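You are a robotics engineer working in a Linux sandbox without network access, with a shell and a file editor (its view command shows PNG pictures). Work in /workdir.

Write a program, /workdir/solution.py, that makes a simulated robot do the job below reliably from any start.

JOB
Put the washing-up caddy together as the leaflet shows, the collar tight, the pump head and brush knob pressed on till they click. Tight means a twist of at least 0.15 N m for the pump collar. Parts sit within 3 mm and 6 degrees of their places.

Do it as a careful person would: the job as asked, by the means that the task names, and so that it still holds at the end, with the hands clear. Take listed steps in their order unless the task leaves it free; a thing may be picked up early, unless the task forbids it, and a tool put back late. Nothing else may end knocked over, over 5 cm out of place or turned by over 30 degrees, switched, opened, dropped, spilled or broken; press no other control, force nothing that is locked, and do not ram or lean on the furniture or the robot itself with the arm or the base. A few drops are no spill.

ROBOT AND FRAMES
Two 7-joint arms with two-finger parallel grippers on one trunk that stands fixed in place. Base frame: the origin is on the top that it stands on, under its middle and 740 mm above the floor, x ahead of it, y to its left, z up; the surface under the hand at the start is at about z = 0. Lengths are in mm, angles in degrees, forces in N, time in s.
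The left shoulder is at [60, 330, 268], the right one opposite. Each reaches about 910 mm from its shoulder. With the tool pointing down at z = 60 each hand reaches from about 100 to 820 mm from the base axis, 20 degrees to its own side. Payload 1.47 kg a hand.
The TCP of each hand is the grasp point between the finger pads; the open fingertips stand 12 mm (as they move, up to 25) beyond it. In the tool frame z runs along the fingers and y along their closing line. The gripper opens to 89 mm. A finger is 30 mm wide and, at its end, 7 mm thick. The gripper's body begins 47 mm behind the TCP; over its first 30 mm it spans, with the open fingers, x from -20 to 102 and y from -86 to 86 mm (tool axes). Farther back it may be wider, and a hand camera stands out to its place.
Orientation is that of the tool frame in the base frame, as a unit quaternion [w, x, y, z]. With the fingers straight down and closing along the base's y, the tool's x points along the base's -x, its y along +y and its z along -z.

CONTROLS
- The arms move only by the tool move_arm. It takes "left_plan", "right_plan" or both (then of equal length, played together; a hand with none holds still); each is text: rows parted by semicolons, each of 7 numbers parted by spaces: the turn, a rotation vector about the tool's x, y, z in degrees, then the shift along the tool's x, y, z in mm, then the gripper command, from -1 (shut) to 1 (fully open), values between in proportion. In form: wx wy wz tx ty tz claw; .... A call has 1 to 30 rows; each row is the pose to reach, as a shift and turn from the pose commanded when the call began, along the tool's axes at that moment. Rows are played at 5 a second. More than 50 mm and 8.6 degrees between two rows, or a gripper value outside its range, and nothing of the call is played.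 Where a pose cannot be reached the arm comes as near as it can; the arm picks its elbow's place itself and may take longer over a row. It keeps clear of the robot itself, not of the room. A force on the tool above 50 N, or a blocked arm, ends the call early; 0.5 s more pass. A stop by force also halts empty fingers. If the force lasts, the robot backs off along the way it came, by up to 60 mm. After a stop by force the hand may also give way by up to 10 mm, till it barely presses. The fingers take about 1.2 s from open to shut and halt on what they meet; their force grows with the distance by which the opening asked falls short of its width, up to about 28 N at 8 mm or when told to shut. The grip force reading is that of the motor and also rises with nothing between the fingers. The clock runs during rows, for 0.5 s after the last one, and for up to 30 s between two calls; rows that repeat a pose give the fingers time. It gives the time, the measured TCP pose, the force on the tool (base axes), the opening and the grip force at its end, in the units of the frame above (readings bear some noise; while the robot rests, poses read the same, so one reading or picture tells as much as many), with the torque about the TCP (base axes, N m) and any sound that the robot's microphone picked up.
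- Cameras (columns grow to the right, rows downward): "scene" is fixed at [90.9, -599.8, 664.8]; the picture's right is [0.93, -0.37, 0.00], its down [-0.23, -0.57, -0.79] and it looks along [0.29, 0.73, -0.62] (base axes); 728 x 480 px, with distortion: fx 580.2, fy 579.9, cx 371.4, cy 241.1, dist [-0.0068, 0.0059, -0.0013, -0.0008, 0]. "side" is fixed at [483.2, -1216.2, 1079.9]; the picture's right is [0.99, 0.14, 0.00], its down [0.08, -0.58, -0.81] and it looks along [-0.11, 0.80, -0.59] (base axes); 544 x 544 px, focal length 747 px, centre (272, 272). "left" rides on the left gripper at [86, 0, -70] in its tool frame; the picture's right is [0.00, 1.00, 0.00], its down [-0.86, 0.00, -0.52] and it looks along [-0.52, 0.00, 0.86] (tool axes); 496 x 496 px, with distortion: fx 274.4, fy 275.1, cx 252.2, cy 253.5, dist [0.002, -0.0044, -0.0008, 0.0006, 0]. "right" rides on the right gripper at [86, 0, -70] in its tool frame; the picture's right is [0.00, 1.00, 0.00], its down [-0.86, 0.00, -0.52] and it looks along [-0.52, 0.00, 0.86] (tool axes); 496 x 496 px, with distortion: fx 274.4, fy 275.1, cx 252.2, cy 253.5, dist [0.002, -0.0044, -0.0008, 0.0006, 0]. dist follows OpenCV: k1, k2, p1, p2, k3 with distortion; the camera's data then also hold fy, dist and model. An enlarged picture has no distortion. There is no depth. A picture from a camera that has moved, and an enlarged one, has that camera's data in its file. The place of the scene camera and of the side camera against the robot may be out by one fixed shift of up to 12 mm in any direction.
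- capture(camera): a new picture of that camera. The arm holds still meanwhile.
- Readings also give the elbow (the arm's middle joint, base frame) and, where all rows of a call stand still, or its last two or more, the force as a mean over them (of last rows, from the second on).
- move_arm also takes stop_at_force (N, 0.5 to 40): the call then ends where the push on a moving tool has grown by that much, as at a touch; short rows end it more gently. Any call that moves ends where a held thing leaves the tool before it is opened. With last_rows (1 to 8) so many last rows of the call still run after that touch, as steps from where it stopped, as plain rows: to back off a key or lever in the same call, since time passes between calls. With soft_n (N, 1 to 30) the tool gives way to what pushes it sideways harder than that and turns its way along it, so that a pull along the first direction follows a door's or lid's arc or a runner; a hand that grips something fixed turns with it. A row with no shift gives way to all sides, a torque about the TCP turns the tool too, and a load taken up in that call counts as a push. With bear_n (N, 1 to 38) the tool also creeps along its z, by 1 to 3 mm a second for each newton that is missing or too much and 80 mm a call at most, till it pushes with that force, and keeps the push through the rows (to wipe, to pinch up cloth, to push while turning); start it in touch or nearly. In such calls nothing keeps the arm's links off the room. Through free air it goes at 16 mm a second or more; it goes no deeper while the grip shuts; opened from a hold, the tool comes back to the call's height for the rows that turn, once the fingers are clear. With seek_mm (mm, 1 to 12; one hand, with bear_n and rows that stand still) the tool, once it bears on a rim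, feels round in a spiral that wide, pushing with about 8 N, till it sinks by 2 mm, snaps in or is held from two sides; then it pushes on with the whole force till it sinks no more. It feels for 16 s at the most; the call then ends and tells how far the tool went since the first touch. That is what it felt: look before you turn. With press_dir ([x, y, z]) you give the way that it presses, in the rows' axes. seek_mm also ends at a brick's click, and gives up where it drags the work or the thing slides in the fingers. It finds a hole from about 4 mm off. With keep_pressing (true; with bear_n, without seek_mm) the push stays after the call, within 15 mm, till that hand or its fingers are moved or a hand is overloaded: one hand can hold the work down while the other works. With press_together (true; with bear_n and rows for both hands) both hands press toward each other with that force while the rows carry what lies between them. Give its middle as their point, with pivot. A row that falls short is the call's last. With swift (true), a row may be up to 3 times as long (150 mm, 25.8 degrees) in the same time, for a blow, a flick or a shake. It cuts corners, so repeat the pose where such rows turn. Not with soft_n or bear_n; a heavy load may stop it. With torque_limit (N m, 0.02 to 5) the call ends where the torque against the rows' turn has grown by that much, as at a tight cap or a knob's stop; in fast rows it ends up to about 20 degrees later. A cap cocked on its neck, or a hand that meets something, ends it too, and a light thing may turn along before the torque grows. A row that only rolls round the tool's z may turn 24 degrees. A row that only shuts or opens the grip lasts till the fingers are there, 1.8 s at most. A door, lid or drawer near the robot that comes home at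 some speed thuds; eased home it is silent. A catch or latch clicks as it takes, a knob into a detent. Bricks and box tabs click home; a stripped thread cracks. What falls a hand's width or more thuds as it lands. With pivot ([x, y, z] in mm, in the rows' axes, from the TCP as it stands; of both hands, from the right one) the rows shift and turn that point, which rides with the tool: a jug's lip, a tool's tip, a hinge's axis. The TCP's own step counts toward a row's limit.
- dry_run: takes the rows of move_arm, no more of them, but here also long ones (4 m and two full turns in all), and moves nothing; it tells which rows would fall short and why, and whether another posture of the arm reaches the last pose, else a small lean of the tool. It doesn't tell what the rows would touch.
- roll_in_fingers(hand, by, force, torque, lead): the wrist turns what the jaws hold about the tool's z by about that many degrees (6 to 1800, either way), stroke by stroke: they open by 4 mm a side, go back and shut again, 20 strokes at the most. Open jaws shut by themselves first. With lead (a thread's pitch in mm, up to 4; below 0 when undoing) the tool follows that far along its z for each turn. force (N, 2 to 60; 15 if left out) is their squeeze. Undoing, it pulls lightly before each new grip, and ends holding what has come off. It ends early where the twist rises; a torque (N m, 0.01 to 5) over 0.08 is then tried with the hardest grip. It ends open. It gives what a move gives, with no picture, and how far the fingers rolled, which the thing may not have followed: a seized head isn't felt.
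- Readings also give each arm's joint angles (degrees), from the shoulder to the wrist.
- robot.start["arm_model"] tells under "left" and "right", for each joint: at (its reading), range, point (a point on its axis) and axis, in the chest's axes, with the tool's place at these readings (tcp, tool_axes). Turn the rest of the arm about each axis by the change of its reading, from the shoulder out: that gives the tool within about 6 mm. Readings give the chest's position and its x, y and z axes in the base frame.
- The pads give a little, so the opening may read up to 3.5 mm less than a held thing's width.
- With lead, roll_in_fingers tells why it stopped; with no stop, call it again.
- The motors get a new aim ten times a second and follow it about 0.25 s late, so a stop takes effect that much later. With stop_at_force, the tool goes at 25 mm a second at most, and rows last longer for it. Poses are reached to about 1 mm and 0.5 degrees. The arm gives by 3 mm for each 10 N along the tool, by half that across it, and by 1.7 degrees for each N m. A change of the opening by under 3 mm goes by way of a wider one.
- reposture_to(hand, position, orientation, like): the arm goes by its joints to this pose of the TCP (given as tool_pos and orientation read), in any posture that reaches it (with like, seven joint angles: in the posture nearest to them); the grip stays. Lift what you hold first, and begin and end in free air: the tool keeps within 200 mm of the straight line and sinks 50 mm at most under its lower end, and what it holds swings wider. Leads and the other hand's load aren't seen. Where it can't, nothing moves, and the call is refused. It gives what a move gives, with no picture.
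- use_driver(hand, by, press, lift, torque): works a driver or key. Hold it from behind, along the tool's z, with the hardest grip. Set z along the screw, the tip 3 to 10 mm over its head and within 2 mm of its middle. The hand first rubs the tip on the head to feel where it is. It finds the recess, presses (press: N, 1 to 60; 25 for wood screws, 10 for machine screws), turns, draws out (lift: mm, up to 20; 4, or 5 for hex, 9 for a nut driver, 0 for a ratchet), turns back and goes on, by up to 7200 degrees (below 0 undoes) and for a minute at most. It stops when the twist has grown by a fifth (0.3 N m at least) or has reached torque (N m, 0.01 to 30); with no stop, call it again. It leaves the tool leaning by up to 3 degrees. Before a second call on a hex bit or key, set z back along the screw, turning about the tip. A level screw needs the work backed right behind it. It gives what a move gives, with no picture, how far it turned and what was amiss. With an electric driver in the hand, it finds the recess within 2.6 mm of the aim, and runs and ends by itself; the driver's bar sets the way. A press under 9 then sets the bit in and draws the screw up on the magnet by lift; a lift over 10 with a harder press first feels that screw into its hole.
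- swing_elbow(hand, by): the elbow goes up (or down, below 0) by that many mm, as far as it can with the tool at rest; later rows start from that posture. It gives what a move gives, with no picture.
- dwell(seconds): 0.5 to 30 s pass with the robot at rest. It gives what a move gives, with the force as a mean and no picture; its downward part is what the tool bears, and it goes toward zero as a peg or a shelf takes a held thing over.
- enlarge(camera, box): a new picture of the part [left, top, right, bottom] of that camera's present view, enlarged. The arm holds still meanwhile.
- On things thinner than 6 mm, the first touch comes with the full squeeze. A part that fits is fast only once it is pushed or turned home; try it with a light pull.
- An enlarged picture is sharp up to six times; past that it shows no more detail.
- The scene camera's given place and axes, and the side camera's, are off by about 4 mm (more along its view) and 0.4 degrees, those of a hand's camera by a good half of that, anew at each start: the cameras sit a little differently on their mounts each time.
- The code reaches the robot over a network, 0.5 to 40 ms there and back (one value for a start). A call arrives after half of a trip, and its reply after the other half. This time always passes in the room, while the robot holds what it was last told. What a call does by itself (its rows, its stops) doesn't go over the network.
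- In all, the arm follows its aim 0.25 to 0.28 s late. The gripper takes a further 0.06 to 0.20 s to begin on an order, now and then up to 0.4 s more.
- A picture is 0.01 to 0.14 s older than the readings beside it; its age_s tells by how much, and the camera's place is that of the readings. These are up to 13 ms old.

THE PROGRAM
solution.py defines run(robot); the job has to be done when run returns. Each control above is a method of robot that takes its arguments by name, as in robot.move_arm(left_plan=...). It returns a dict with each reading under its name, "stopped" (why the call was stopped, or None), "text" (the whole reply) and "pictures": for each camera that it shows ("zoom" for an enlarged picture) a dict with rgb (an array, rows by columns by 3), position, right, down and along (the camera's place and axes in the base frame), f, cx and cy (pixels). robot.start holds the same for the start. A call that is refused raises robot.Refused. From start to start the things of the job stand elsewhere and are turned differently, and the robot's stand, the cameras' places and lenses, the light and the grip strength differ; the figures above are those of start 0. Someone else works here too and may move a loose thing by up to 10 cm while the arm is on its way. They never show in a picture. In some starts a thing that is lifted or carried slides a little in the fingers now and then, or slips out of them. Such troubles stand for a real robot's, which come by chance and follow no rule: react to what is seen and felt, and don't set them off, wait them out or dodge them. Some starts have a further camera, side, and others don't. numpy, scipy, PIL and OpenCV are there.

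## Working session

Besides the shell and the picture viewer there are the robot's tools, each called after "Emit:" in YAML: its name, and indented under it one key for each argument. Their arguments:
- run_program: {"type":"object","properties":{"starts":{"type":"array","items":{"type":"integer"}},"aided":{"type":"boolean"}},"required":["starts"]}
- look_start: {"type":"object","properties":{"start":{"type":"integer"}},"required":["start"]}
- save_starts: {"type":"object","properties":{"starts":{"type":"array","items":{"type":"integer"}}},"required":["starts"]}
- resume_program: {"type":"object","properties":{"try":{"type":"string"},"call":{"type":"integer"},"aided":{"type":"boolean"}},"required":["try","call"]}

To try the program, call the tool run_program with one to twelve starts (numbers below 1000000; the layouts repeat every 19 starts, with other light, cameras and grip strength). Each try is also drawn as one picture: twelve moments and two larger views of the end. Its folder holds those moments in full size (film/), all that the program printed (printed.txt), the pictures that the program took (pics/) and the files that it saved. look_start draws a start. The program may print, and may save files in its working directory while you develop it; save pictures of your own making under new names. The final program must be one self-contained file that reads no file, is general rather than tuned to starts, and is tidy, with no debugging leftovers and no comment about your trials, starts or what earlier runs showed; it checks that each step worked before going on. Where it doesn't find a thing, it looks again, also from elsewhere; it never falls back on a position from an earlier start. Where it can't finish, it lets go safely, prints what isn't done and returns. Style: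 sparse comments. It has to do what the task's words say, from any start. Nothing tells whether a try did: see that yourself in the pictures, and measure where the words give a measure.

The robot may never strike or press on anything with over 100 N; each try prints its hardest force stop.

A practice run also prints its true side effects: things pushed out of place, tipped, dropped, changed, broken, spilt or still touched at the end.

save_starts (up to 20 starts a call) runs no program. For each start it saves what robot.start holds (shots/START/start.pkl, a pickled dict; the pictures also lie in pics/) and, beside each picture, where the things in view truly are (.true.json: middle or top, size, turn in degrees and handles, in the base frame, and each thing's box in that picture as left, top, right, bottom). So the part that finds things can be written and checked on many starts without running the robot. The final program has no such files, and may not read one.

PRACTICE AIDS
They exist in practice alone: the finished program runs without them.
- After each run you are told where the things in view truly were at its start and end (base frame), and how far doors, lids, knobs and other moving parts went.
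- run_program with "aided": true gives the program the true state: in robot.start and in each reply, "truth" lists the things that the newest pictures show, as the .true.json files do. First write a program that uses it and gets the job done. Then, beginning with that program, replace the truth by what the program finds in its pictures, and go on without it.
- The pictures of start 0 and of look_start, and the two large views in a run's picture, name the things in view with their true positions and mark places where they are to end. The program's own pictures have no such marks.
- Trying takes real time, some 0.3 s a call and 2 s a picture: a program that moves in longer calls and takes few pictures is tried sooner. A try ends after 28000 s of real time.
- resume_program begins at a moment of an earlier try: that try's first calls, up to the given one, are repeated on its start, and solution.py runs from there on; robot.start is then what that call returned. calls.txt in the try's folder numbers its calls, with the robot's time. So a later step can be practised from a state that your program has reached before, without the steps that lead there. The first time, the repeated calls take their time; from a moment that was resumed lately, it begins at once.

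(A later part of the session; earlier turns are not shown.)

```bash
cd /workdir && cat src/60_arm.py
```

```text
# ---------------------------------------------------------------- arms

MARGIN = 14.0
JOINT_EFFORT = np.array([1, 1, 1, 1, 0.7, 0.7, 0.4])
JOINT_REACH = np.radians([650, 650, 450, 550, 300, 300, 140])
Grasp = collections.namedtuple('Grasp', 'tool width cost firm')


class Trouble(Exception):
    """A step that did not work; the part is looked for and taken up anew."""


class Arm:
    def __init__(self, rig, hand):
        self.rig, self.hand = rig, hand
        start = rig.reading
        self.chain = Chain(start['arm_model'][hand], pose(start['chest position'], np.transpose(start['chest axes'])))
        self.links = link_solids(self.chain)
        self.column = (drum(64, 0, 14) + drum(50, 0, 300)).at(pose(self.chain.shoulder * [1, 1, 0]))
        self.side = np.sign(self.chain.shoulder[1])
        self.aim, self.asked = self.tool, self.width
        self.part = self.grasp = self.held_width = self.firm = self.table_colour = None
        self.lens = start['pictures'][hand]
        self.pixels = len(self.lens['rgb'])
        self.mount = self.offset = np.eye(4)
        self.refused = self.shunned = np.zeros((0, 7))
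        self.trail = collections.deque(maxlen=14)
        postures = self.chain.postures(pose([320, 500 * self.side, 380], rot(Z, -60 * self.side) @ DOWN))
        self.home = postures[np.argmin(self.strain(postures))]

    def read(self, name):
        return np.array(self.rig.reading[f'{self.hand}_{name}'], float)

    @property
    def tool(self):
        return pose(self.read('tool_pos'), Rotation.from_quat(np.roll(self.read('orientation'), -1)).as_matrix())

    @property
    def joints(self):
        return self.read('joint angles')

    @property
    def width(self):
        return float(self.read('width'))

    @property
    def other(self):
        return next(arm for arm in self.rig.arms if arm is not self)

    def load(self):
        """The hand with what it holds, in the tool frame."""
        return hand_solids(self.width) + (self.part.solids.at(self.grasp) if self.part else Solids())

    def body(self, q=None, load=None):
        links = self.chain.links(self.joints if q is None else q)
        hand = (self.load() if load is None else load).at(links[6] @ self.chain.tool)
        return hand + joined(solids.at(links[i]) for i, solids in self.links.items())

    def blinds(self):
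        return self.body(load=Solids()) + hand_solids(self.width).at(self.tool) + self.column

    def clearance(self, q, obstacles, load=None):
        """How far the arm keeps from the obstacles; from itself, any gap counts as ample."""
        load = self.load() if load is None else load
        links = self.chain.links(q)
        tool = links[6] @ self.chain.tool
        end = load.at(tool) + self.links[4].at(links[4]) + self.links[5].at(links[5])
        own = np.min([end.at(inv(links[1])).clearance(self.links[1].grown(26), 1)]
                     + [load.at(inv(links[i]) @ tool).clearance(self.links[i], 1) for i in (3, 4)], 0)
        free = np.minimum(self.body(q, load).clearance(obstacles), end.clearance(self.column))
        return np.where(own > 0, free, np.minimum(free, MARGIN - 1 + own / 2))

    def allowed(self, q):
        """Which postures are unlike those that the robot would not take."""
        return (np.abs(q[:, None] - self.refused).max(2) > 4).all(1)

    def shun(self, q):
        self.shunned = np.vstack([self.shunned, q])

    def strain(self, q):
        """How awkward postures are: near a joint's end, twisted, or with the elbow low."""
        elbow = apply(self.chain.links(q)[2], [self.chain.elbow])[..., 0, :]
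        twist = np.abs(q[..., [0, 2, 4]])
        return (3 * np.maximum(25 - self.chain.margin(q), 0) + 0.2 * (565 - elbow[..., 2])
                + twist @ [0, 0.25, 0.1] + np.maximum(twist - [90, 55, 75], 0) @ [0.3, 0.5, 1.0])

    def effort(self, q):
        return length((q - self.joints) * JOINT_EFFORT)

    def bother(self, T):
        """A quick guess at how awkward a tool pose is."""
        outward = unit((T[:3, 3] - self.chain.shoulder) * [1, 1, 0])
        return (0.3 * max(angle(T[:3, 0], outward) - 105, 0) + 0.02 * angle(T[:3, 0], self.tool[:3, 0])
                + 0.1 * angle(T[:3, 2], outward - 2 * Z) + self.rig.whim())

    def posture(self, T, obstacles, load=None, margin=MARGIN, then=()):
        """The easiest free posture for T, from which the tool can go straight on to other poses; and its cost."""
        x, y, _ = apply(T, -200 * Z)
        behind_trunk = x < 40 and self.side * y < 40
        if behind_trunk or load is not None and load.at(T).clearance(obstacles, margin) < margin:
            return None, np.inf
        postures = self.chain.postures(T)
        postures = postures[(self.chain.margin(postures) > 6) & self.allowed(postures)]
        if not len(postures):
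            return None, np.inf
        cost = (self.strain(postures) + 0.25 * self.effort(postures) + 2 * self.rig.whim()
                + 100 * (np.abs(postures[:, None] - self.shunned).max(2) < 25).sum(1))
        order = np.argsort(cost)
        for some in (order[:4], order[4::4]):
            if len(some):
                good = self.clearance(postures[some], obstacles, load) >= margin
                for further in then:
                    if good.any():
                        q = self.chain.follow(postures[some], further)
                        good &= (self.chain.margin(q) > 5) & (np.abs(q - postures[some]).max(1) < 50)
                        good &= self.clearance(q, obstacles, Solids()) >= MARGIN
                if good.any():
                    return postures[some[good][0]], cost[some[good][0]]
        return None, np.inf

    def stations(self, ends, obstacles, scatter):
        """Free postures that a way between two others might go through."""
        tools, random = self.chain.forward(ends), self.rig.random
        lifts = [[up * Z - back * T[:3, 2] for T in tools]
                 for up, back in ((25, 0), (50, 0), (85, 0), (130, 0), (200, 0), (300, 0), (0, 50), (60, 110))]
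        tight = ends[self.clearance(ends, obstacles) < MARGIN + 1.5]
        if len(tight):
            lifts += [2 * [rot(Z, a) @ [35, 0, 25]] for a in range(0, 360, 45)]
        lifted = self.chain.follow(np.tile(ends, (len(lifts), 1)), shifted(tools, np.array(lifts)).reshape(-1, 4, 4))
        nudged = tight[:, None] + 14 * np.vstack([np.eye(7), -np.eye(7)])
        known = np.vstack([lifted, *nudged, self.home, *self.trail])
        blends = random.uniform(size=(60, 7))
        mixed = random.choice(known, 60) * blends + random.choice(known, 60) * (1 - blends)
        stations = np.vstack([known, mixed + random.normal(0, scatter, mixed.shape)])
        x, _, z = self.chain.forward(stations)[:, :3, 3].T
        stations = stations[(self.chain.margin(stations) > 4) & (x > -150) & (z < 700)]
        return stations[self.clearance(stations, obstacles) >= MARGIN]

    def passable(self, a, b, obstacles, room_a, room_b):
        """Whether the straight line of the joints is free; near its ends, the room that is there will do."""
        travel = np.abs(b - a) @ JOINT_REACH
        share = np.linspace(0, 1, int(travel / 18) + 2)
        needed = np.minimum(np.minimum(room_a + 0.1 * travel * share, room_b + 0.1 * travel * (1 - share)), MARGIN)
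        q = a + share[:, None] * (b - a)
        return self.allowed(q[1:]).all() and all((self.clearance(q[some], obstacles) >= needed[some]).all()
                                                 for some in (slice(len(q) // 16, None, len(q) // 8 + 1), slice(None)))

    def route(self, goal, obstacles):
        """Postures to go through, in straight lines of the joints, on a short free way to the goal."""
        ends = np.array([self.joints, goal])
        for scatter in (12, 25, 35, 45):
            nodes = np.vstack([ends, self.stations(ends, obstacles, scatter)])
            room = np.r_[self.clearance(ends, obstacles) - 1.5, np.full(len(nodes) - 2, MARGIN)]
            cost, checked = length((nodes[:, None] - nodes) * JOINT_EFFORT) + 6, set()
            for _ in range(250):
                distance, before = dijkstra(cost, indices=1, return_predecessors=True)
                if distance[0] > 1e5:
                    break
                way = [0]
                while way[-1] != 1:
                    way.append(before[way[-1]])
                for i, j in set(zip(way, way[1:])) - checked:
                    if not self.passable(nodes[i], nodes[j], obstacles, room[i], room[j]):
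                        cost[i, j] = cost[j, i] = 1e6
                        break
                    checked.add((i, j))
                else:
                    return nodes[way]
        return None

    def reposture(self, q, T):
        """Goes straight by the joints to q, which reaches T; what the robot refuses is tried in halves."""
        try:
            reply = self.call(T, 'reposture_to', hand=self.hand, position=T[:3, 3].tolist(), like=q.tolist(),
                              orientation=np.roll(Rotation.from_matrix(T[:3, :3]).as_quat(), 1).tolist())
        except self.rig.robot.Refused as refusal:
            note('refused', self.hand, q.round(), refusal)
            if self.effort(q) > 15:
                half = (self.joints + q) / 2
                return self.reposture(half, self.chain.forward(half)) and self.reposture(q, T)
            self.refused = np.vstack([self.refused, q])
            return False
        if reply['stopped']:
            raise Trouble(f'the {self.hand} arm was stopped on its way: {reply["stopped"]}')
        self.trail.append(self.joints)
        return np.abs(self.joints - q).max() < 20

    def travel(self, goal, T=None):
        """Goes to a posture, ending exactly at T if that is given. Tells whether it got there."""
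        for _ in range(3):
            way = self.route(goal, self.rig.obstacles(self))
            if way is None:
                break
            stops = [a + share * (b - a) for a, b in zip(way, way[1:])
                     for share in np.linspace(0, 1, int(np.max(np.abs(b - a) * JOINT_EFFORT) / 45) + 2)[1:]]
            for q in stops:
                if not self.reposture(q, T if q is stops[-1] and T is not None else self.chain.forward(q)):
                    break
            if self.stands_like(goal):
                return True
        return False

    def stands_like(self, q):
        now, then = self.chain.links(self.joints), self.chain.links(q)
        return gap(now[3], then[3])[1] < 20 and np.less(gap(self.tool, then[6] @ self.chain.tool), (12, 4)).all()

    @property
    def parked(self):
        return self.effort(self.home) < 12

    def park(self):
        if not (self.parked or self.part or self.travel(self.home)):
            if not ((self.other.parked or self.other.travel(self.other.home)) and self.travel(self.home)):
                raise Trouble(f'the {self.hand} arm finds no way back')

    def call(self, goal, control, **arguments):
        """Calls a control and keeps track of the commanded pose, round which the tool lands with some scatter."""
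        start = self.tool
        reply = self.rig.call(control, **arguments)
        tool = self.tool
        if "row's line" in str(reply['stopped']):
            run = (goal - self.aim)[:3, 3]
            self.aim = between(self.aim, goal, np.clip((tool - self.aim)[:3, 3] @ run / (run @ run + 1e-9), 0, 1))
        elif reply['stopped'] or goal is None:
            self.aim = tool
        elif length(self.read('force')) > 3.5:
            self.aim = goal
        else:
            self.aim = tool if np.greater(gap(tool, goal), (5, 1.5)).any() else between(goal, tool, 0.08)
        if self.part and self.part.clicks and 'snap' in reply['text']:
            self.part.fast = True
        self.check_hold(between(start, tool, 0.5))
        self.other.check_hold(self.other.tool)
        return reply

    def check_hold(self, tool):
        if self.part and self.width < self.held_width / 2:
            part, self.part = self.part, None
            part.pose = tool @ self.grasp
            raise Trouble(f'the {part.name} slipped out of the fingers')

    def play(self, rows, **options):
        claw = np.clip(self.asked / 44.5 - 1, -1, 1)
        plan = '; '.join(' '.join(f'{x:.3f}' for x in (*row, claw)) for row in rows)
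        goal = self.aim @ pose(rows[-1][3:], from_rotvec(rows[-1][:3]))
        return self.call(goal, 'move_arm', **{f'{self.hand}_plan': plan}, **options)

    def move(self, T, step=15.0, **options):
        """Goes straight to T in rows of that length."""
        change = inv(self.aim) @ T
        whole = np.concatenate([rotvec(change[:3, :3]), change[:3, 3]])
        count = int(max(length(whole[3:]) / step, length(whole[:3]) / min(step / 2, 8))) + 1
        return self.play(np.linspace(0, whole, min(count, 30) + 1)[1:], **options)

    def go(self, T, step=15.0, **options):
        reply = self.move(T, step, **options)
        if gap(self.tool, T)[0] > 4 and not reply['stopped']:
            reply = self.move(T, 4, stop_at_force=6)
        if gap(self.tool, T)[0] > 6:
            raise Trouble(f'the {self.hand} hand stopped short: {reply["stopped"]}')

    def feel_to(self, T, step):
        """Goes to T where there is little room; nothing should be met on the way."""
        self.move(T, step, stop_at_force=5)
        if gap(self.aim, T)[0] > 2:
            raise Trouble(f'the {self.hand} hand met something on its way')

    def press(self, T, step, force):
        """Goes down to T or till the force is reached, and leaves no load on the tool."""
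        if not self.move(T, step, stop_at_force=force)['stopped'] and self.tool[2, 3] - T[2, 3] > 1.5:
            self.move(shifted(T, (self.tool[2, 3] - T[2, 3] - 0.5) * Z), 3)

    def push(self, way, force):
        """Pushes down what has about that far to go."""
        self.press(shifted(self.aim, -(way + 0.6 * force) * Z), 2, force)

    def grip(self, opening):
        self.asked = opening
        if abs(self.width - opening) > 1.2:
            self.play([np.zeros(6)])

    def hold(self, part, grasp):
        self.part, self.grasp, self.held_width, self.firm = part, inv(grasp.tool), self.width, grasp.firm
        part.fast = False

    @property
    def held(self):
        return Grasp(inv(self.grasp), self.held_width, 0, self.firm)

    def let_go(self, opening):
        """Open the fingers; gives the part that they held."""
        part, self.part = self.part, None
        part.pose = self.tool @ self.grasp
        self.grip(opening)
        return part

    def enlarge(self, low, high):
        reply = self.rig.call('enlarge', camera=self.hand, box=[int(round(x)) for x in (*low, *high)])
        return View(reply['pictures']['zoom'], self, self.blinds() + self.other.blinds() + STAND)

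    def picture(self, centre, size):
        """A picture of a region of that size."""
        seen = apply(inv(self.tool @ CAMERA), centre)
        scale = self.lens['f'] / max(seen[2], 1)
        half = np.clip(size / 2 * scale, self.pixels / 12, self.pixels / 2)
        middle = np.clip(seen[:2] * scale + [self.lens['cx'], self.lens['cy']], half, self.pixels - half)
        return self.enlarge(middle - half, middle + half)

    def panorama(self):
        """Two pictures that cover the view down to the fingers."""
        return [self.enlarge(self.pixels * np.array([left, 0]), self.pixels * np.array([left + 0.6, 0.6]))
                for left in (0, 0.4)]
```

```bash
cd /workdir && cat src/65_plan.py
```

```text
# ---------------------------------------------------------------- choosing grasps

Reach = collections.namedtuple('Reach', 'arm grasp opening before posture cost')
STANDOFF, HOVER = 70.0, 14.0


def backed(T, by):
    """Tool poses drawn back along the fingers."""
    return T @ pose(-np.multiply.outer(by, Z))


@functools.lru_cache(None)
def grasps(part):
    """Ways to hold a part, best first, as the tool's pose in the part's frame; twins are left out."""
    found = []
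    for rank, (width, a, b, closings) in enumerate([*part.holds, *part.handles]):
        line, tip, turns = np.linspace(a, b, 25), tip_reach(width), []
        for y in closings:
            z = unit(y[2] * y - Z + 1e-6 * X)
            turns.append(np.transpose([cross(y, z), y, z]) @ rot(Y, np.arange(-165, 181, 15)))
        places = lattice([0, -6, 6, -11, 11, -13, 13], [0], tip - np.array([-1, 1, 2.5, 4, 5.5, 7, 10, 14, 18]))
        tools = (pose(line[12], np.concatenate(turns))[:, None] @ pose(-places)).reshape(-1, 4, 4)
        touch = apply(inv(tools), line)
        on_pad = (np.abs(touch[..., 0]) < 14) & (touch[..., 2] < tip - 0.5) & (touch[..., 2] > tip - 32)
        span = length(line[0] - line[-1])
        overlap = on_pad.mean(1) * span
        side, _, height = (touch * on_pad[..., None]).sum(1).T / np.maximum(on_pad.sum(1), 1)
        cost = (15 * rank + 0.7 * angle(tools[:, :3, 2], -Z) + 40 * np.maximum(1 - overlap / min(span, 20), 0)
                + 1.5 * np.abs(side) + 4 * np.maximum(7 - (tip - height), 0) + 0.3 * np.maximum(tip - height - 12, 0))
        good = np.flatnonzero((overlap > 5) & (tip - height > 2))
        good = good[finger_solids(round(width + 1.6)).at(backed(tools[good], -0.8)).clearance(part.solids, 1) > 0]
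        good = good[palm_solids(round(width)).at(tools[good]).clearance(part.solids, 4) > 3]
        found += [Grasp(tools[k], width, cost[k], rank < len(part.holds)) for k in good]
    return sorted(found, key=lambda grasp: grasp.cost)


def way_in(tools, opening, obstacles):
    """The clearance of the open hand as it comes to each of these poses along its fingers."""
    way = backed(tools[:, None], np.array([0, 8, 20, 35, 50, STANDOFF]))
    return hand_solids(opening).at(way).clearance(obstacles, 10).min(1)


def way_out(load, T, obstacles, ways=(Z,), most=220):
    """The nearest pose at which the load is well clear, on the straight way from T that scrapes least."""
    distances, ends = np.arange(0, most, 10), []
    for way in ways:
        poses = shifted(T, distances[:, None] * way)
        room = load.at(poses).clearance(obstacles, MARGIN + 4)
        end = np.argmax(room >= room.max() - 1)
        scraping = np.maximum(min(room[0], 2) - room[:end + 1], 0).sum()
        ends.append((distances[end] + 20 * scraping - 10 * room[end], poses[end]))
    return min(ends, key=lambda end: end[0])[1]


def cheapest(reaches):
    """The best of the first few; more are tried while all are costly."""
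    best = None
    for count, reach in enumerate(filter(None, reaches), 1):
        best = min(best or reach, reach, key=lambda each: each.cost)
        if count >= 8 or best.cost < 14 + 6 * count:
            break
    return best


class Planner:
    """Finds ways to take a part up, to pass it from hand to hand and to set it down."""

    def __init__(self, rig, part, goals):
        self.arms, self.part, self.goals = rig.arms, part, goals
        frail = joined(other.solids.at(other.pose) for other in rig.scene.others(part) if other.clicks)
        self.things = TOP + STAND + rig.scene.solids(part) + frail.grown(2) + joined(arm.column for arm in self.arms)
        self.lying, self.cloths, self.least_room = part.solids.at(part.pose), rig.scene.cloths, 1.2
        self.room = {arm: rig.obstacles(arm, parked=True, but=[part]) for arm in self.arms}

    def tools_at(self, places, grasp, upmost, margin):
        """The tool's poses for a grasp of the part at these places, where the shut hand has room."""
        tools = places @ grasp.tool
        tools = tools[tools[:, 2, 2] < upmost]
        return tools[hand_solids(grasp.width).at(tools).clearance(self.things, margin + 1) > margin]

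    @staticmethod
    def crowding(arm, tool, opening):
        """A cost for going so near the robot's own parts that it may refuse to."""
        parts = arm.column + arm.other.column + arm.other.body(arm.other.home, Solids())
        return 10 * (10 - way_in(tool[None], opening, parts.grown(20))[0])

    def taking(self, grasp):
        return self.tools_at(self.part.pose @ self.part.twins, grasp, -0.25, self.least_room)

    def leaving(self, grasp):
        return self.tools_at(self.goals, grasp, 0.3, 2.0)

    def approaches(self, grasp, options, onward):
        """The best way for each arm to one of the options (cost, pose, opening), from where it can go onward."""
        def reaches(arm):
            for cost, T, opening in sorted(options, key=lambda option: option[0] + arm.bother(option[1])):
                before = way_out(hand_solids(opening), backed(T, STANDOFF), self.things + self.cloths, [-T[:3, 2]], 60)
                q, strain = arm.posture(before, self.room[arm] + self.lying, hand_solids(opening),
                                        then=[T, shifted(T, onward)])
                if q is not None:
                    cost += 0.4 * strain + self.crowding(arm, T, opening)
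                    yield Reach(arm, grasp._replace(tool=inv(self.part.pose) @ T), opening, before, q, cost)

        return sorted(filter(None, (cheapest(reaches(arm)) for arm in self.arms)), key=lambda reach: reach.cost)

    def picks(self, grasp):
        """The best way for each arm to take the part where it lies."""
        tools, options = self.taking(grasp), []
        for play in (14, 7):
            opening = min(grasp.width + play, 89)
            free = tools[way_in(tools, opening, self.things + self.lying) > self.least_room]
            over = hand_solids(opening).at(shifted(free, 7 * Z))
            costs = (14 - play + 0.2 * angle(free[:, :3, 2], -Z) + 4 * (8 - over.clearance(self.things, 8))
                     + np.minimum(40, 4 * (5 - over.clearance(self.cloths, 5))))
            options += [(cost, T, opening) for cost, T in zip(costs, free)]
        return self.approaches(grasp, options, 45 * Z)

    def pushes(self, run, floor, walls):
        """Options for setting the shut fingers just behind the part, from where they are free to make that run."""
        ahead, sides = unit(run), steps(18, 6)
        leans = from_rotvec(lattice(steps(30, 15), steps(30, 15), [0]))
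        turns = (leans[:, None] @ rot(Z, heading(run) + np.array([90, -90])) @ DOWN).reshape(-1, 3, 3)
        heights = floor + 2 + np.abs(turns[:, 2]) @ [15, 7, 0]
        tips = pose(apply(self.part.pose, self.part.mark) * [1, 1, 0] + heights[:, None] * Z, turns)
        ends = shifted(backed(tips, tip_reach(0))[:, None], np.outer(sides, cross(Z, ahead))).reshape(-1, 4, 4)
        lines = shifted(ends[:, None], np.outer(np.arange(-self.part.mesh.radius - 25, 0, 3), ahead))
        gaps = finger_solids(0).at(lines).clearance(self.lying, 3)
        tools = lines[np.arange(len(lines)), np.argmax(gaps < 3, 1) - 1]
        room = hand_solids(0).at(shifted(tools[:, None], np.linspace(0, run, 7))).clearance(walls, 6).min(1)
        good = (gaps.min(1) < -3) & (room > 1.5) & (way_in(tools, 0, self.things + self.lying) > 1.2)
        costs = 2 * np.abs(np.resize(sides, len(tools))) + 0.5 * angle(tools[:, :3, 2], -Z) - 4 * room
        return [(cost, T, 0) for cost, T in zip(costs[good], tools[good])]

    def sweep(self):
        """How to push the part away from what it lies against: the way of the shut fingers to it, and their run."""
        part = self.part
        floor = apply(part.pose, part.mesh.vertices)[:, 2].min()
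        walls = (self.things + self.cloths).above(floor + 4)
        runs = np.vstack([rot(Z, np.arange(0, 360, 15)) @ X * far for far in (55, 30)])
        room = part.solids.at(shifted(part.pose, np.linspace(0, runs, 7))).clearance(walls, 25)
        gain = (room[-1] - room[0]) * (room.min(0) > room[0] - 1) * (floor < 40)
        for run in runs[np.argsort(-gain, kind='stable')[:np.sum(gain > 4)]]:
            reaches = self.approaches(Grasp(None, 0, 0, False), self.pushes(run, floor, walls), run)
            if reaches:
                return reaches[0], run
        return None, None

    def placing(self, arm, grasp):
        """The best way for an arm to bring the part, held so, to one of the goals."""
        tools = self.leaving(grasp)
        opening = min(grasp.width + 10, 89)
        down = shifted(tools[:, None], np.arange(0, self.part.entry + 30, 10)[:, None] * Z)
        palm_room = palm_solids(round(grasp.width)).at(down).clearance(self.things, 12).min(1)
        finger_room = finger_solids(round(grasp.width)).at(down).clearance(self.things, 10).min(1)
        room = np.min([way_in(tools, opening, self.things), palm_room, finger_room], 0)
        costs = 5 * np.maximum(7 - room, 0) + 3 * (12 - palm_room)
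        load = hand_solids(grasp.width) + self.part.solids.at(inv(grasp.tool))

        def reaches():
            options = zip(costs[room > 2], tools[room > 2])
            for cost, T in sorted(options, key=lambda option: option[0] + arm.bother(option[1])):
                before = way_out(load, shifted(T, (self.part.entry + HOVER) * Z), self.things + self.cloths)
                q, strain = arm.posture(before, self.room[arm], load, then=[T, backed(T, STANDOFF)])
                if q is not None:
                    cost += 0.4 * strain + self.crowding(arm, T, opening)
                    yield Reach(arm, grasp._replace(tool=T), opening, before, q, cost)

        return cheapest(reaches())

    def direct(self):
        """The best pick from which the same hand can go on to the goal."""
        best, least, tries = None, np.inf, 25
        for grasp in grasps(self.part):
            if grasp.cost + 35 > least or tries == 0:
                break
            if grasp.firm and len(self.taking(grasp)) and len(self.leaving(grasp)):
                tries -= best is not None
                for pick in self.picks(grasp):
                    placing = self.placing(pick.arm, grasp)
                    if placing and grasp.cost + pick.cost + placing.cost < least:
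                        least = grasp.cost + pick.cost + placing.cost
                        best = pick._replace(cost=least)
        return best

    def seconds(self):
        """Plain grasps that leave room at the goal."""
        plain = [grasp for grasp in grasps(self.part) if grasp.firm and grasp.cost < 125 and grasp.tool[2, 2] < 0.1]
        return [grasp for grasp in plain if round(angle(grasp.tool[:3, 2], -Z)) % 30 == 0 and len(self.leaving(grasp))]

    def partners(self, held, most=np.inf):
        """Grasps for a second hand that keep clear of the one that holds the part, best first."""
        fingers = finger_solids(round(held.width)).at(held.tool)
        holder = hand_solids(held.width).at(held.tool)
        leaving = hand_solids(held.width + 14).at(backed(held.tool, np.arange(0, 60, 12)))
        spins = self.part.twins if self.part.period else turn(Z, heading(held.tool[:3, 1]) + np.arange(0, 360, 30))
        for start in range(0, len(self.seconds), 40):
            some = self.seconds[start:start + 40]
            twins = np.array([spins @ grasp.tool for grasp in some])
            clear = {width: finger_solids(round(width)).at(twins).clearance(fingers, 3) > 1.8
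                     for width in {grasp.width for grasp in some}}
            for k, grasp in enumerate(some):
                if grasp.cost > most:
                    return
                tools, opening = twins[k, clear[grasp.width][k]], min(grasp.width + 14, 89)
                if len(tools):
                    tools = tools[way_in(tools, opening, holder) > 1.8]
                    tools = tools[leaving.at(inv(tools)[:, None]).clearance(hand_solids(grasp.width), 3).min(1) > 1.8]
                    for T in tools[np.argsort(-hand_solids(opening).at(backed(tools, 5)).clearance(holder))][:2]:
                        yield grasp._replace(tool=T)

    def indirect(self):
        """The best pick after which the part can be passed to the other hand."""
        firsts, found = [], []
        for grasp in grasps(self.part):
            slip = grasp.cost - 0.7 * angle(grasp.tool[:3, 2], -Z)
            tools = self.taking(grasp) if slip < 130 else ()
            if len(tools):
                firsts.append((slip + 0.8 * angle(tools[:, :3, 2], -Z).min(), grasp))
        for own, grasp in sorted(firsts, key=lambda first: first[0]):
            least = min([pick.cost for pick in found], default=300)
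            if own + 40 > least or len(found) >= 6 and least < 200 or len(found) >= 30:
                break
            partner = next(self.partners(grasp, least - own - 20), None)
            for pick in self.picks(grasp) if partner else ():
                if self.placing(pick.arm.other, partner):
                    found.append(pick._replace(cost=own + pick.cost + partner.cost))
        return min(found, key=lambda pick: pick.cost, default=None)

    def first(self):
        """How to take the part up: so that one hand can fit it, unless that is very awkward."""
        for self.least_room in (1.2, 0.1):
            direct = self.direct()
            indirect = None if direct and direct.cost < 220 else self.indirect()
            if direct or indirect:
                return indirect if not direct or indirect and indirect.cost + 60 < direct.cost else direct
        return None

    def meeting(self, giver, held):
        """Where the hands can meet: the giver's posture there, and the way of the other hand to the part."""
        taker, load = giver.other, giver.load()
        for partner in itertools.islice((grasp for grasp in self.partners(held) if self.placing(taker, grasp)), 6):
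            a, b = held.tool[:3, 2], partner.tool[:3, 2]
            across = unit(a - b)
            under = unit(cross(cross(across, a + b - 0.01 * held.tool[:3, 0]), across))
            upright = np.transpose([-giver.side * Y, -Z, giver.side * X]) @ [across, under, cross(across, under)]
            opening, meetings = min(partner.width + 14, 89), []
            for z, x, yaw, roll in itertools.product((190, 250, 320), (300, 230), (0, 25, -25),
                                                     (0, 45, -45, 90, -90, 135, -135, 180)):
                R = rot(Z, yaw) @ rot(Y, roll) @ upright
                T = pose([x, 0, z] - R @ self.part.mesh.middle, R)
                giving, taking = T @ held.tool, T @ partner.tool
                q, strain = giver.posture(giving, self.room[giver], load, then=[backed(giving, 60)])
                if q is not None:
                    before = backed(taking, STANDOFF)
                    p, more = taker.posture(before, self.room[taker] + giver.body(q), hand_solids(opening),
                                            then=[taking])
                    if p is not None:
                        meetings.append((q, Reach(taker, partner, opening, before, p, strain + more + 0.3 * z)))
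                        if len(meetings) == 4:
                            break
            if meetings:
                return min(meetings, key=lambda meeting: meeting[1].cost)
        return None, None
```

```bash
cd /workdir && cat src/55_scene.py src/40_things.py
```

```text
# ---------------------------------------------------------------- what is on the table

TABLE = np.array([[40, -640], [640, 640]])
TOP = box([-400, -900, -200], [1200, 900, 0])
STAND = (rod([0, 0, 0], [-110, 0, 900], 25) + drum(50, 0, 45) + box([-95, -30, 0], [70, 30, 112])
         + box([-400, 730, 0], [1200, 900, 1200]) + box([-400, -900, 0], [1200, -730, 1200]))


def square(centre, half):
    return np.array([centre[:2] - half, centre[:2] + half])


def tint_share(tint, views, points, within, others):
    """Of the views that show each point, the share in which the tint is within that distance of it."""
    near = np.zeros((len(views), len(points)), bool)
    for view, row in zip(views, near):
        framed = view.frames(points)
        pixels, depth = view.project(points[framed])
        columns, rows = np.round(pixels).astype(int).T
        row[framed] = view.tinted(tint)[rows, columns] * depth / view.f <= within
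    share = near.any(0).astype(float)
    some = np.flatnonzero(share)
    shown = np.array([view.shows(points[some], others) for view in views])
    share[some] = (shown & near[:, some]).sum(0) / np.maximum(shown.sum(0), 1)
    return share


def spun(thing, ups, step):
    """Orientations with each of the directions up, at all headings that look different."""
    yaw_step = min(30, np.degrees(1.4 * step / thing.mesh.radius))
    turns = []
    for up in unit(ups):
        span = (thing.period or 1) if abs(up[2]) > 0.999 else 360
        turns.append(rot(Z, np.linspace(0, span, int(np.ceil(span / yaw_step)), endpoint=False)) @ align(up, Z))
    return np.concatenate(turns)


def all_ups(thing, step):
    """Directions in the thing's frame, that many degrees apart, less those that look the same."""
    ups = []
    for tilt in np.arange(0, 180.1, step):
        count = int(thing.period * np.sin(np.radians(tilt)) / step) + 1
        ups += list(rot(Z, np.linspace(0, thing.period, count, endpoint=False)) @ rot(Y, tilt) @ Z)
    return ups


def standing(thing, turns):
    """Poses with these orientations, the mark over the origin and the lowest point level with it."""
    low = (turns[:, 2] @ thing.mesh.vertices.T).min(1)
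    return pose(-(turns @ thing.mark) * [1, 1, 0] - low[:, None] * Z, turns)


class Scene:
    def __init__(self):
        self.base, self.leaflet, *self.packings = self.fixtures = make_fixtures()
        self.parts = make_parts(self.base)
        self.things, self.cloths = (*self.fixtures, *self.parts), Solids()

    def others(self, thing=None):
        return [other for other in self.things
                if other.sure and other is not thing and (self.base.sure or not other.fitted)]

    def solids(self, *but):
        return joined(other.solids.at(other.pose) for other in self.others() if other not in but)

    def ceiling(self, *but):
        """The room that things may take up whose places are not known."""
        unknown = [2 * thing.mesh.radius for thing in self.things if not thing.sure and thing not in but]
        solids = box([0, -900, 0], [900, 900, min(35 + max(unknown), 150)]) if unknown else Solids()
        if self.leaflet.sure:
            return solids + box([self.leaflet.pose[0, 3] + 96, -900, 0], [1200, 900, 1200])
        return solids + box([420, -900, 0], [1200, 900, 280]) + box([630, -900, 0], [1200, 900, 1200])

    def put(self, thing, T):
        """Notes where a thing is; the base takes the fitted parts along."""
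        if thing is self.base:
            for part in self.parts:
                if part.fitted:
                    part.pose = T @ inv(thing.pose) @ part.pose
        thing.pose, thing.sure = T, True

    def fit(self, part):
        seat = self.base.pose @ part.seat
        part.pose, part.fitted = pose([*apply(part.pose, part.mark)[:2], seat[2, 3] - part.thread], seat[:3, :3]), True

    def seat(self, part):
        """Where a part is to go, given how its parent stands."""
        T = self.base.pose @ part.seat
        if part.parent is not self.base:
            T[:2, 3] = part.parent.pose[:2, 3]
        return T

    def level(self, xy, thing):
        """The height of what a thing would stand on."""
        level = np.zeros(len(xy))
        for support in (self.base, *self.packings):
            if support.sure and isinstance(thing, Part):
                solids = support.solids.at(support.pose)
                for frame, half in zip(solids.frames, solids.half):
                    inside = np.abs(apply(inv(frame), np.c_[xy, level])[:, :2]) < half[:2] + 1
                    level = np.maximum(level, inside.all(1) * (frame[2, 3] + half[2]))
        return level

    def scan(self, thing, views, area, any_way=False):
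        """Scored poses in an area for a thing that rests as it mostly does, or that lies any way."""
        others = self.others(thing)
        step = np.clip(thing.mesh.radius / 14, 3.0, 9.0) * (1.3 if any_way else 1)
        xy = lattice(*[np.arange(low, high, step) for low, high in np.transpose(area)])
        floor = np.c_[xy, self.level(xy, thing)]
        if any_way:
            groups = [(up, (-6, 0, 7)) for up in all_ups(thing, 22.5)]
            beside = rot(Z, np.arange(0, 360, 45)) @ X * 0.7 * thing.mesh.radius
            bridged = [np.c_[xy, self.level(xy + off[:2], thing)] for off in beside]
            floor = np.unique(np.vstack([floor, *bridged]), axis=0)
        else:
            groups = [(up, (sink,)) for up, sink in thing.rests]
        guesses = []
        for up, sinks in groups:
            shapes = standing(thing, spun(thing, [up], step))
            if thing is self.leaflet:
                shapes = shapes[shapes[:, 0, 1] > 0.9]
            spots = np.vstack([floor - sink * Z for sink in sinks])
            if thing.tint:
                marks = spots + apply(shapes[0], thing.mark)[2] * Z
                spots = spots[tint_share(thing.tint, views, marks, 7, others) > 0.6]
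            tiles = np.floor((spots[:, :2] - area[0]) / (40 * step)) @ [1, 1000]
            for tile in np.unique(tiles):
                some = spots[tiles == tile]
                guesses += peaks(match(thing, views, shapes, some, step, others), shapes, some)
        taken = self.solids(thing, self.base, *self.packings)
        guesses = sorted(guesses, key=lambda guess: -guess[0])[:600]
        if guesses:
            free = thing.solids.at(np.array([T for _, T in guesses])).clearance(taken, 0) > -6
            guesses = list(itertools.compress(guesses, free))
        if not any_way:
            return best_fits(thing, views, others, guesses, RESTING, step, 9)
        return [self.grounded(thing, *fit) for fit in best_fits(thing, views, others, guesses, FREE, step, 9)]

    def grounded(self, thing, score, T):
        """A fit lifted out of what the thing lies on; one that is deep in it loses score."""
        if T[2, 2] > 0.98 and thing.rests[0][1]:
            return score, T
        ground, vertices = TOP + self.solids(*self.parts), apply(T, thing.mesh.vertices)
        depth = -Solids(pose(vertices), np.zeros((len(vertices), 5))).clearance(ground, 1)
        T = shifted(T, np.clip(depth, 0, 2.5) * Z)
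        return score + 0.02 * min(thing.solids.at(T).clearance(ground, 1) + 1, 0), T

    def polish(self, thing, T, views):
        """The scored pose near T of a thing that may lie any way."""
        for step in thing.mesh.radius / np.array([16, 40]):
            swings = from_rotvec(lattice(*3 * [steps(2, 1)]) * np.degrees(1.3 * step / thing.mesh.radius))
            score, T = track(thing, T, views, self.others(thing), lattice(*3 * [steps(4, 1)]) * step, max(step, 1),
                             about(apply(T, thing.mesh.middle), swings))
        return self.grounded(thing, score, T)

    def on_seat(self, part, views):
        """The scored pose of a part that is in its seat or partly so."""
        seat = self.seat(part)
        offsets = lattice(steps(2, 1), steps(2, 1), [0])
        leans = from_rotvec(lattice(steps(2, 2), steps(2, 2), [0]))
        turns = about(seat[:3, 3], rot(Z, steps(180, 10)) if part.period == 360 else leans)
        return max((track(part, shifted(seat, lift * Z), views, self.others(part), offsets, 1.7, turns)
                    for lift in np.arange(-part.thread, min(part.entry, 30) + 2, 3)), key=lambda fit: fit[0])

    def candidates(self, thing, views, area, any_way=False):
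        fits = self.scan(thing, views, area, any_way)
        has_seat = isinstance(thing, Part) and self.base.sure and (thing.parent is self.base or thing.parent.fitted)
        if has_seat and not any_way:
            xy = self.seat(thing)[:2, 3]
            if (xy > area[0] - 10).all() and (xy < area[1] + 10).all():
                fits.append(self.on_seat(thing, views))
        return sorted(fits, key=lambda fit: -fit[0])

    def settle(self, thing, T, views):
        """The best scored pose about T, sought again round each better one."""
        best = 0, T
        for _ in range(3):
            centre = apply(best[1], thing.mark)
            fits = self.candidates(thing, views, square(centre, 16))
            if isinstance(thing, Part):
                loose = [best] + fits[:2] + self.candidates(thing, views, square(centre, 16), any_way=True)[:2]
                fits += [(score - 0.04, T) for score, T in (self.polish(thing, T, views) for _, T in loose)]
            elif thing is self.base:
                fits += [self.laden(T, views) for _, T in fits[:3]]
            best = max([best] + fits, key=lambda fit: fit[0])
            if best[0] < 0.3 or length((apply(best[1], thing.mark) - centre)[:2]) < 4:
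                break
        return best

    def laden(self, T, views):
        """The scored pose of the base near T, with the fitted parts standing in it."""
        load = [copy.copy(part) for part in self.parts if part.fitted]
        for part in load:
            part.pose = T @ inv(self.base.pose) @ part.pose
        offsets = lattice(steps(4, 1), steps(4, 1), [0])
        return track(self.base, T, views, self.others(self.base) + load, offsets, 1.0, stiffness=RESTING)

    def turn_packing(self, views):
        """Tells the ends of the pump's packing apart, by its stand and by the pump in it."""
        packing, pump = self.packings[0], self.parts[1]
        offsets = lattice(steps(4, 2), steps(4, 2), [0])

        def score(T):
            packing.pose = T
            in_stand, _ = track(pump, T @ pose(PUMP_HOLE), views, self.others(pump), offsets, 2.0, stiffness=RESTING)
            return 4 * agreement(packing, T, views, self.others(packing)) + in_stand

        packing.pose = max(packing.pose @ turn(Z, [0, 180]), key=score)

    def find_cloths(self, views):
        """Boxes round the garments, in two layers."""
        step, self.cloths = 8, Solids()
        axes = [np.arange(low, high, step) for low, high in ((0, 700), (-800, 800))]
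        for tint, (z, top) in itertools.product(CLOTHS, ((12, 30), (42, 72))):
            points = lattice(*axes, [z])
            filled = tint_share(tint, views, points, 2, self.others()).reshape(len(axes[0]), -1) > 0.8
            labels, count = ndimage.label(ndimage.binary_opening(filled))
            for label in range(1, count + 1):
                cells = points[labels.ravel() == label]
                if len(cells) > 20:
                    frame = turn(Z, heading(np.linalg.svd(cells - cells.mean(0), full_matrices=False)[2][0]))
                    cells = apply(inv(frame), cells)
                    for piece in np.array_split(cells[np.argsort(cells[:, 0])], 3):
                        self.cloths += box([*piece.min(0)[:2] - 3, 0], [*piece.max(0)[:2] + 3, top], 8).at(frame)


# ---------------------------------------------------------------- things

class Thing:
    """A rigid thing, with z up from its foot.

    period: the turn about z after which it looks the same, 0 if it is round.
    tint: its colour against the table's, as in View.tinted; mark: where that shows, if not at its middle.
    rests: the directions that may point up when it lies still, each with how deep it then sits in its support.
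    """

    def __init__(self, name, mesh, solids, period=360, tint=None, mark=None, rests=((Z, 0),)):
        self.name, self.mesh, self.solids, self.period, self.rests = name, mesh, solids, period, rests
        self.tint, self.mark = tint, mesh.middle if mark is None else mark
        self.pose = None
        self.sure = self.fitted = self.clicks = False

    @property
    def middle(self):
        return apply(self.pose, self.mesh.middle)

    @property
    def twins(self):
        return turn(Z, np.arange(0, 360, self.period or 15))

    def nearest_twin(self, T, like):
        R = T[:3, :3].T @ like[:3, :3]
        spin = np.degrees(np.arctan2(R[1, 0] - R[0, 1], R[0, 0] + R[1, 1]))
        return T @ turn(Z, spin - wrap(spin, self.period) if self.period else spin)


class Part(Thing):
    """A thing to be fitted.

    seat: where it belongs, in the base's frame. parent: what it goes into or onto.
    entry: how far it goes in; snug: how much of that is a close fit, if not all.
    holds: lines on it that the pads may take between them, as (width, one end, other end, closing directions).
    handles: the like, good for lifting it but not for fitting it. flat: whether the pads lie on flat faces.
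    push: the force that takes it home. thread: how far it is then screwed down.
    """

    def __init__(self, *shape, seat, parent, entry, holds, handles=(), flat=False, snug=None, push=12, thread=0,
                 **looks):
        super().__init__(*shape, **looks)
        self.seat, self.parent, self.entry, self.snug = seat, parent, entry, snug or entry
        self.holds, self.handles, self.flat, self.push, self.thread = holds, handles, flat, push, thread
        self.clicks, self.fast = push >= CLICK, False


TEAL, AMBER = (-0.38, -0.32, 0.13, -1.2, 1.0), (0.4, 0.42, 0.36, -1.4, 0.6)
BLACK, BRIGHT = (-0.18, -0.28, 0.13, -3.0, -0.1), (-0.18, -0.27, 0.13, -0.7, 2.0)
CLOTHS = (0.54, -0.22, 0.16, -2.0, 1.0), (-0.01, 0.6, 0.2, -2.0, 1.0)
ROW = -9.3
PUMP_HOLE = np.array([40, 55.5, 18])
CLICK = 22


def slab(half_x, half_y, low, high, at=(0, 0)):
    return [at[0] - half_x, at[1] - half_y, low], [at[0] + half_x, at[1] + half_y, high]


def make_base():
    pieces, solids = [block(*slab(117.5, 52, 0, 35), 2, 2, top=False)], Solids()
    for x, half_x, half_y, floor, low, high in ((-80, 26.65, 26.65, 11, -117.5, -47), (0, 41.9, 30.9, 21, -47, 47),
                                                (80, 25.75, 25.75, 23, 47, 117.5)):
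        rim = outline((high - low) / 2, 52, 0, 35) + (low + high) / 2 * X
        pieces.append(loft([np.clip(rim, [-115.5, -50, 0], [115.5, 50, 35])]
                           + [outline(half_x, half_y, 0, z) + [x, ROW, 0] for z in (35, floor)], bottom=False))
        solids += (box([low, -52, 0], [high, 52, floor]) + box([low, -52, 0], [x - half_x, 52, 35])
                   + box([x + half_x, -52, 0], [high, 52, 35]) + box([low, -52, 0], [high, ROW - half_y, 35])
                   + box([low, ROW + half_y, 0], [high, 52, 35]))
    holes = [rot(Z, np.arange(0, 360, 30)) @ [3.2, 0, 35] + [x, 37.7, 0] for x in (-35, 95)]
    return Thing('base', Mesh(*pieces, marks=holes), solids, tint=TEAL)


def make_fixtures():
    easel = np.array([[0, -96, 0], [0, 96, 0], [0, 60, 265]])
    face = box([-210, 0, 0], [210, 30, length(easel[2] - easel[0])]).at(pose(easel[0], align(Z, easel[2] - easel[0])))
    leaflet = Thing('leaflet', Mesh(loft([easel - 210 * X, easel + 210 * X])),
                    face + box([-210, -60, 0], [210, 96, 60]) + box([-210, -10, 0], [210, 96, 145])
                    + box([-210, 60, 0], [210, 96, 265]))
    card, stand, thick = slab(85, 110, 0, 14), slab(19, 19, 14, 48, PUMP_HOLE), slab(85, 110, 0, 24)
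    return (make_base(), leaflet, Thing('pump packing', Mesh(block(*card), block(*stand)), box(*card) + box(*stand)),
            Thing('rail packing', Mesh(block(*thick)), box(*thick), period=180))


def make_parts(base):
    """The parts in the leaflet's order."""
    body = slab(25.7, 25.7, 0, 82)
    neck = lathe([(11.8, 82), (11.8, 96), (9.1, 96), (8.3, 94.5), (8.3, 82.5)])
    bottle = Part('bottle', Mesh(block(*body, 2.8, 2.8), neck), box(*body, 2.8) + drum(12, 82, 96),
                  period=90, tint=AMBER, rests=[(Z, 0), (X, 0)], seat=pose([-80, ROW, 11]), parent=base, entry=24,
                  flat=True, holds=[(51.4, 52 * Z, 79 * Z, [Y]), (51.4, 25 * Z, 52 * Z, [Y])],
                  handles=[(51.4, 3 * Z, 25 * Z, [Y])])

    profile = [(2.6, 0), (2.6, 54.7), (7.4, 62.4), (7.4, 86), (11, 86), (11, 88.6), (6.05, 88.6), (6.05, 104),
               (3.45, 104), (3.45, 111), (2.3, 112.5)]
    pump = Part('pump', Mesh(lathe(profile)), drum(2.6, 0, 55) + drum(7.4, 55, 86) + drum(11, 86, 88.6)
                + drum(6.05, 88.6, 104) + drum(3.45, 104, 112.5),
                period=0, tint=BLACK, mark=100 * Z, rests=[(Z, 30), ((1, 0, 0.1), 0)], seat=pose([-80, ROW, 21]),
                parent=bottle, entry=86, snug=26, holds=[(12.1, 90 * Z, 104 * Z, [Y]), (14.8, 63 * Z, 84 * Z, [Y])])

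    profile = [(6.76, 15), (12.5, 15), (12.5, 1), (13.5, 0), (16.1, 0), (16.1, 17), (6.76, 17), (6.76, 15)]
    collar = Part('collar', Mesh(lathe(profile, closed=False)), drum(16.1, 0, 17),
                  period=0, tint=BLACK, rests=[(Z, 0), (-Z, 0), (X, 0)], seat=pose([-80, ROW, 103]), parent=pump,
                  entry=31, snug=7, push=0, thread=8, holds=[(32.2, 0 * Z, 17 * Z, [Y])])

    profile = [(3.7, 8), (3.7, 1), (4.9, 0), (8.45, 0), (8.45, 8.8), (11, 11.9), (11, 20.8), (8.9, 23)]
    spout, around = ([9, -3.1, 14.9], [29.7, 3.1, 19.8]), rot(Z, np.arange(15, 360, 30)) @ Y
    head = Part('pump head', Mesh(lathe(profile), block(*spout)), drum(8.45, 0, 10) + drum(11, 10, 23) + box(*spout),
                tint=BLACK, mark=12 * Z,
                rests=[(Z, 0), (-Z, 0), *[((-0.29, y, z), 0) for y in (1, -1) for z in (0, 0.22)]],
                seat=pose([-80, ROW, 125.2]), parent=pump, entry=9, push=CLICK,
                holds=[(22, 11.9 * Z, 20.8 * Z, around), (16.9, 0 * Z, 8.8 * Z, around)],
                handles=[(4.9, [13, 0, 17.3], [29, 0, 17.3], [Z])])

    fins = [([-32.5, -23.8, x - 1.3], [-1, 23.8, x + 1.3], 5.5) for x in (-34, 0, 34)]
    runners = [slab(41, 2.7, 0, 4.8, (0, y)) for y in (-27.3, 27.3)]
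    grate = Part('grate', Mesh(*[block(*fin) @ rot(Y, 90).T for fin in fins], *[block(*runner) for runner in runners]),
                 joined([box(*fin).at(turn(Y, 90)) for fin in fins] + [box(*runner) for runner in runners]),
                 period=180, tint=BRIGHT, rests=[(Z, 0), (-Z, 0), ((0, 1, -0.28), 0), ((1, 0, -0.2), 0)],
                 seat=pose([0, ROW, 21]), parent=base, entry=14, snug=8, flat=True,
                 holds=[(2.6, 12 * Z, 32 * Z, [X]), (2.6, [34, 0, 12], [34, 0, 32], [X, -X]),
                        (70.6, 12 * Z, 32 * Z, [X])],
                 handles=[(60, [15, 0, 2.4], [41, 0, 2.4], [Y, -Y])])

    profile = [(25, 0), (22.6, 18), (23.5, 18), (23.5, 28.7), (22.3, 31), (5.95, 31), (5.95, 38.4), (4.9, 40)]
    brush = Part('brush head', Mesh(lathe(profile)),
                 drum(25, 0, 6) + drum(24.2, 6, 11) + drum(23.5, 11, 31) + drum(6, 31, 40),
                 period=0, rests=[(Z, 0), ((1, 0, -0.05), 0), ((0.5, 0, -1), 0)], seat=pose([80, ROW, 23]),
                 parent=base, entry=12, holds=[(47, 18 * Z, 29 * Z, [Y])])

    profile = [(13, 0), (13, 8), (11, 12), (18, 17.1), (18, 28.1), (13.9, 34.2), (6, 37)]
    knob = Part('knob', Mesh(lathe(profile), crease=60), drum(13, 0, 11) + drum(18, 11, 32) + drum(14, 32, 37),
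                period=0, rests=[(Z, 0), ((1, 0, 0.3), 0), (X, 0), ((1, 0, -0.67), 0), (-Z, 0)],
                seat=pose([80, ROW, 54]), parent=brush, entry=9, push=CLICK,
                holds=[(36, 17 * Z, 28 * Z, [Y])], handles=[(26, 0 * Z, 8 * Z, [Y])])

    half = np.array([65 * Y] + [[0, 51.4, 109.1] + rot(X, a) @ Y * 13.6 for a in range(0, 91, 18)])
    bar = np.array([[0, -12, 122.7], [0, 12, 122.7]])
    rail = Part('rail', Mesh(tube(np.vstack([half, half[::-1] * [1, -1, 1]]), 3)),
                rod(*bar * [1, 5, 1], 3) + rod([0, 65, 3], [0, 65, 120], 3) + rod([0, -65, 3], [0, -65, 120], 3),
                period=180, rests=[(Z, 20), (X, 0)], seat=pose([30, 37.7, 12.5], rot(Z, 90)), parent=base, entry=22,
                holds=[(6, *bar, rot(Y, np.arange(-90, 91, 30)) @ X)], handles=[(6, [0, 65, 60], [0, 65, 84], [Y, -Y])])
    return [bottle, pump, collar, head, grate, brush, knob, rail]
```

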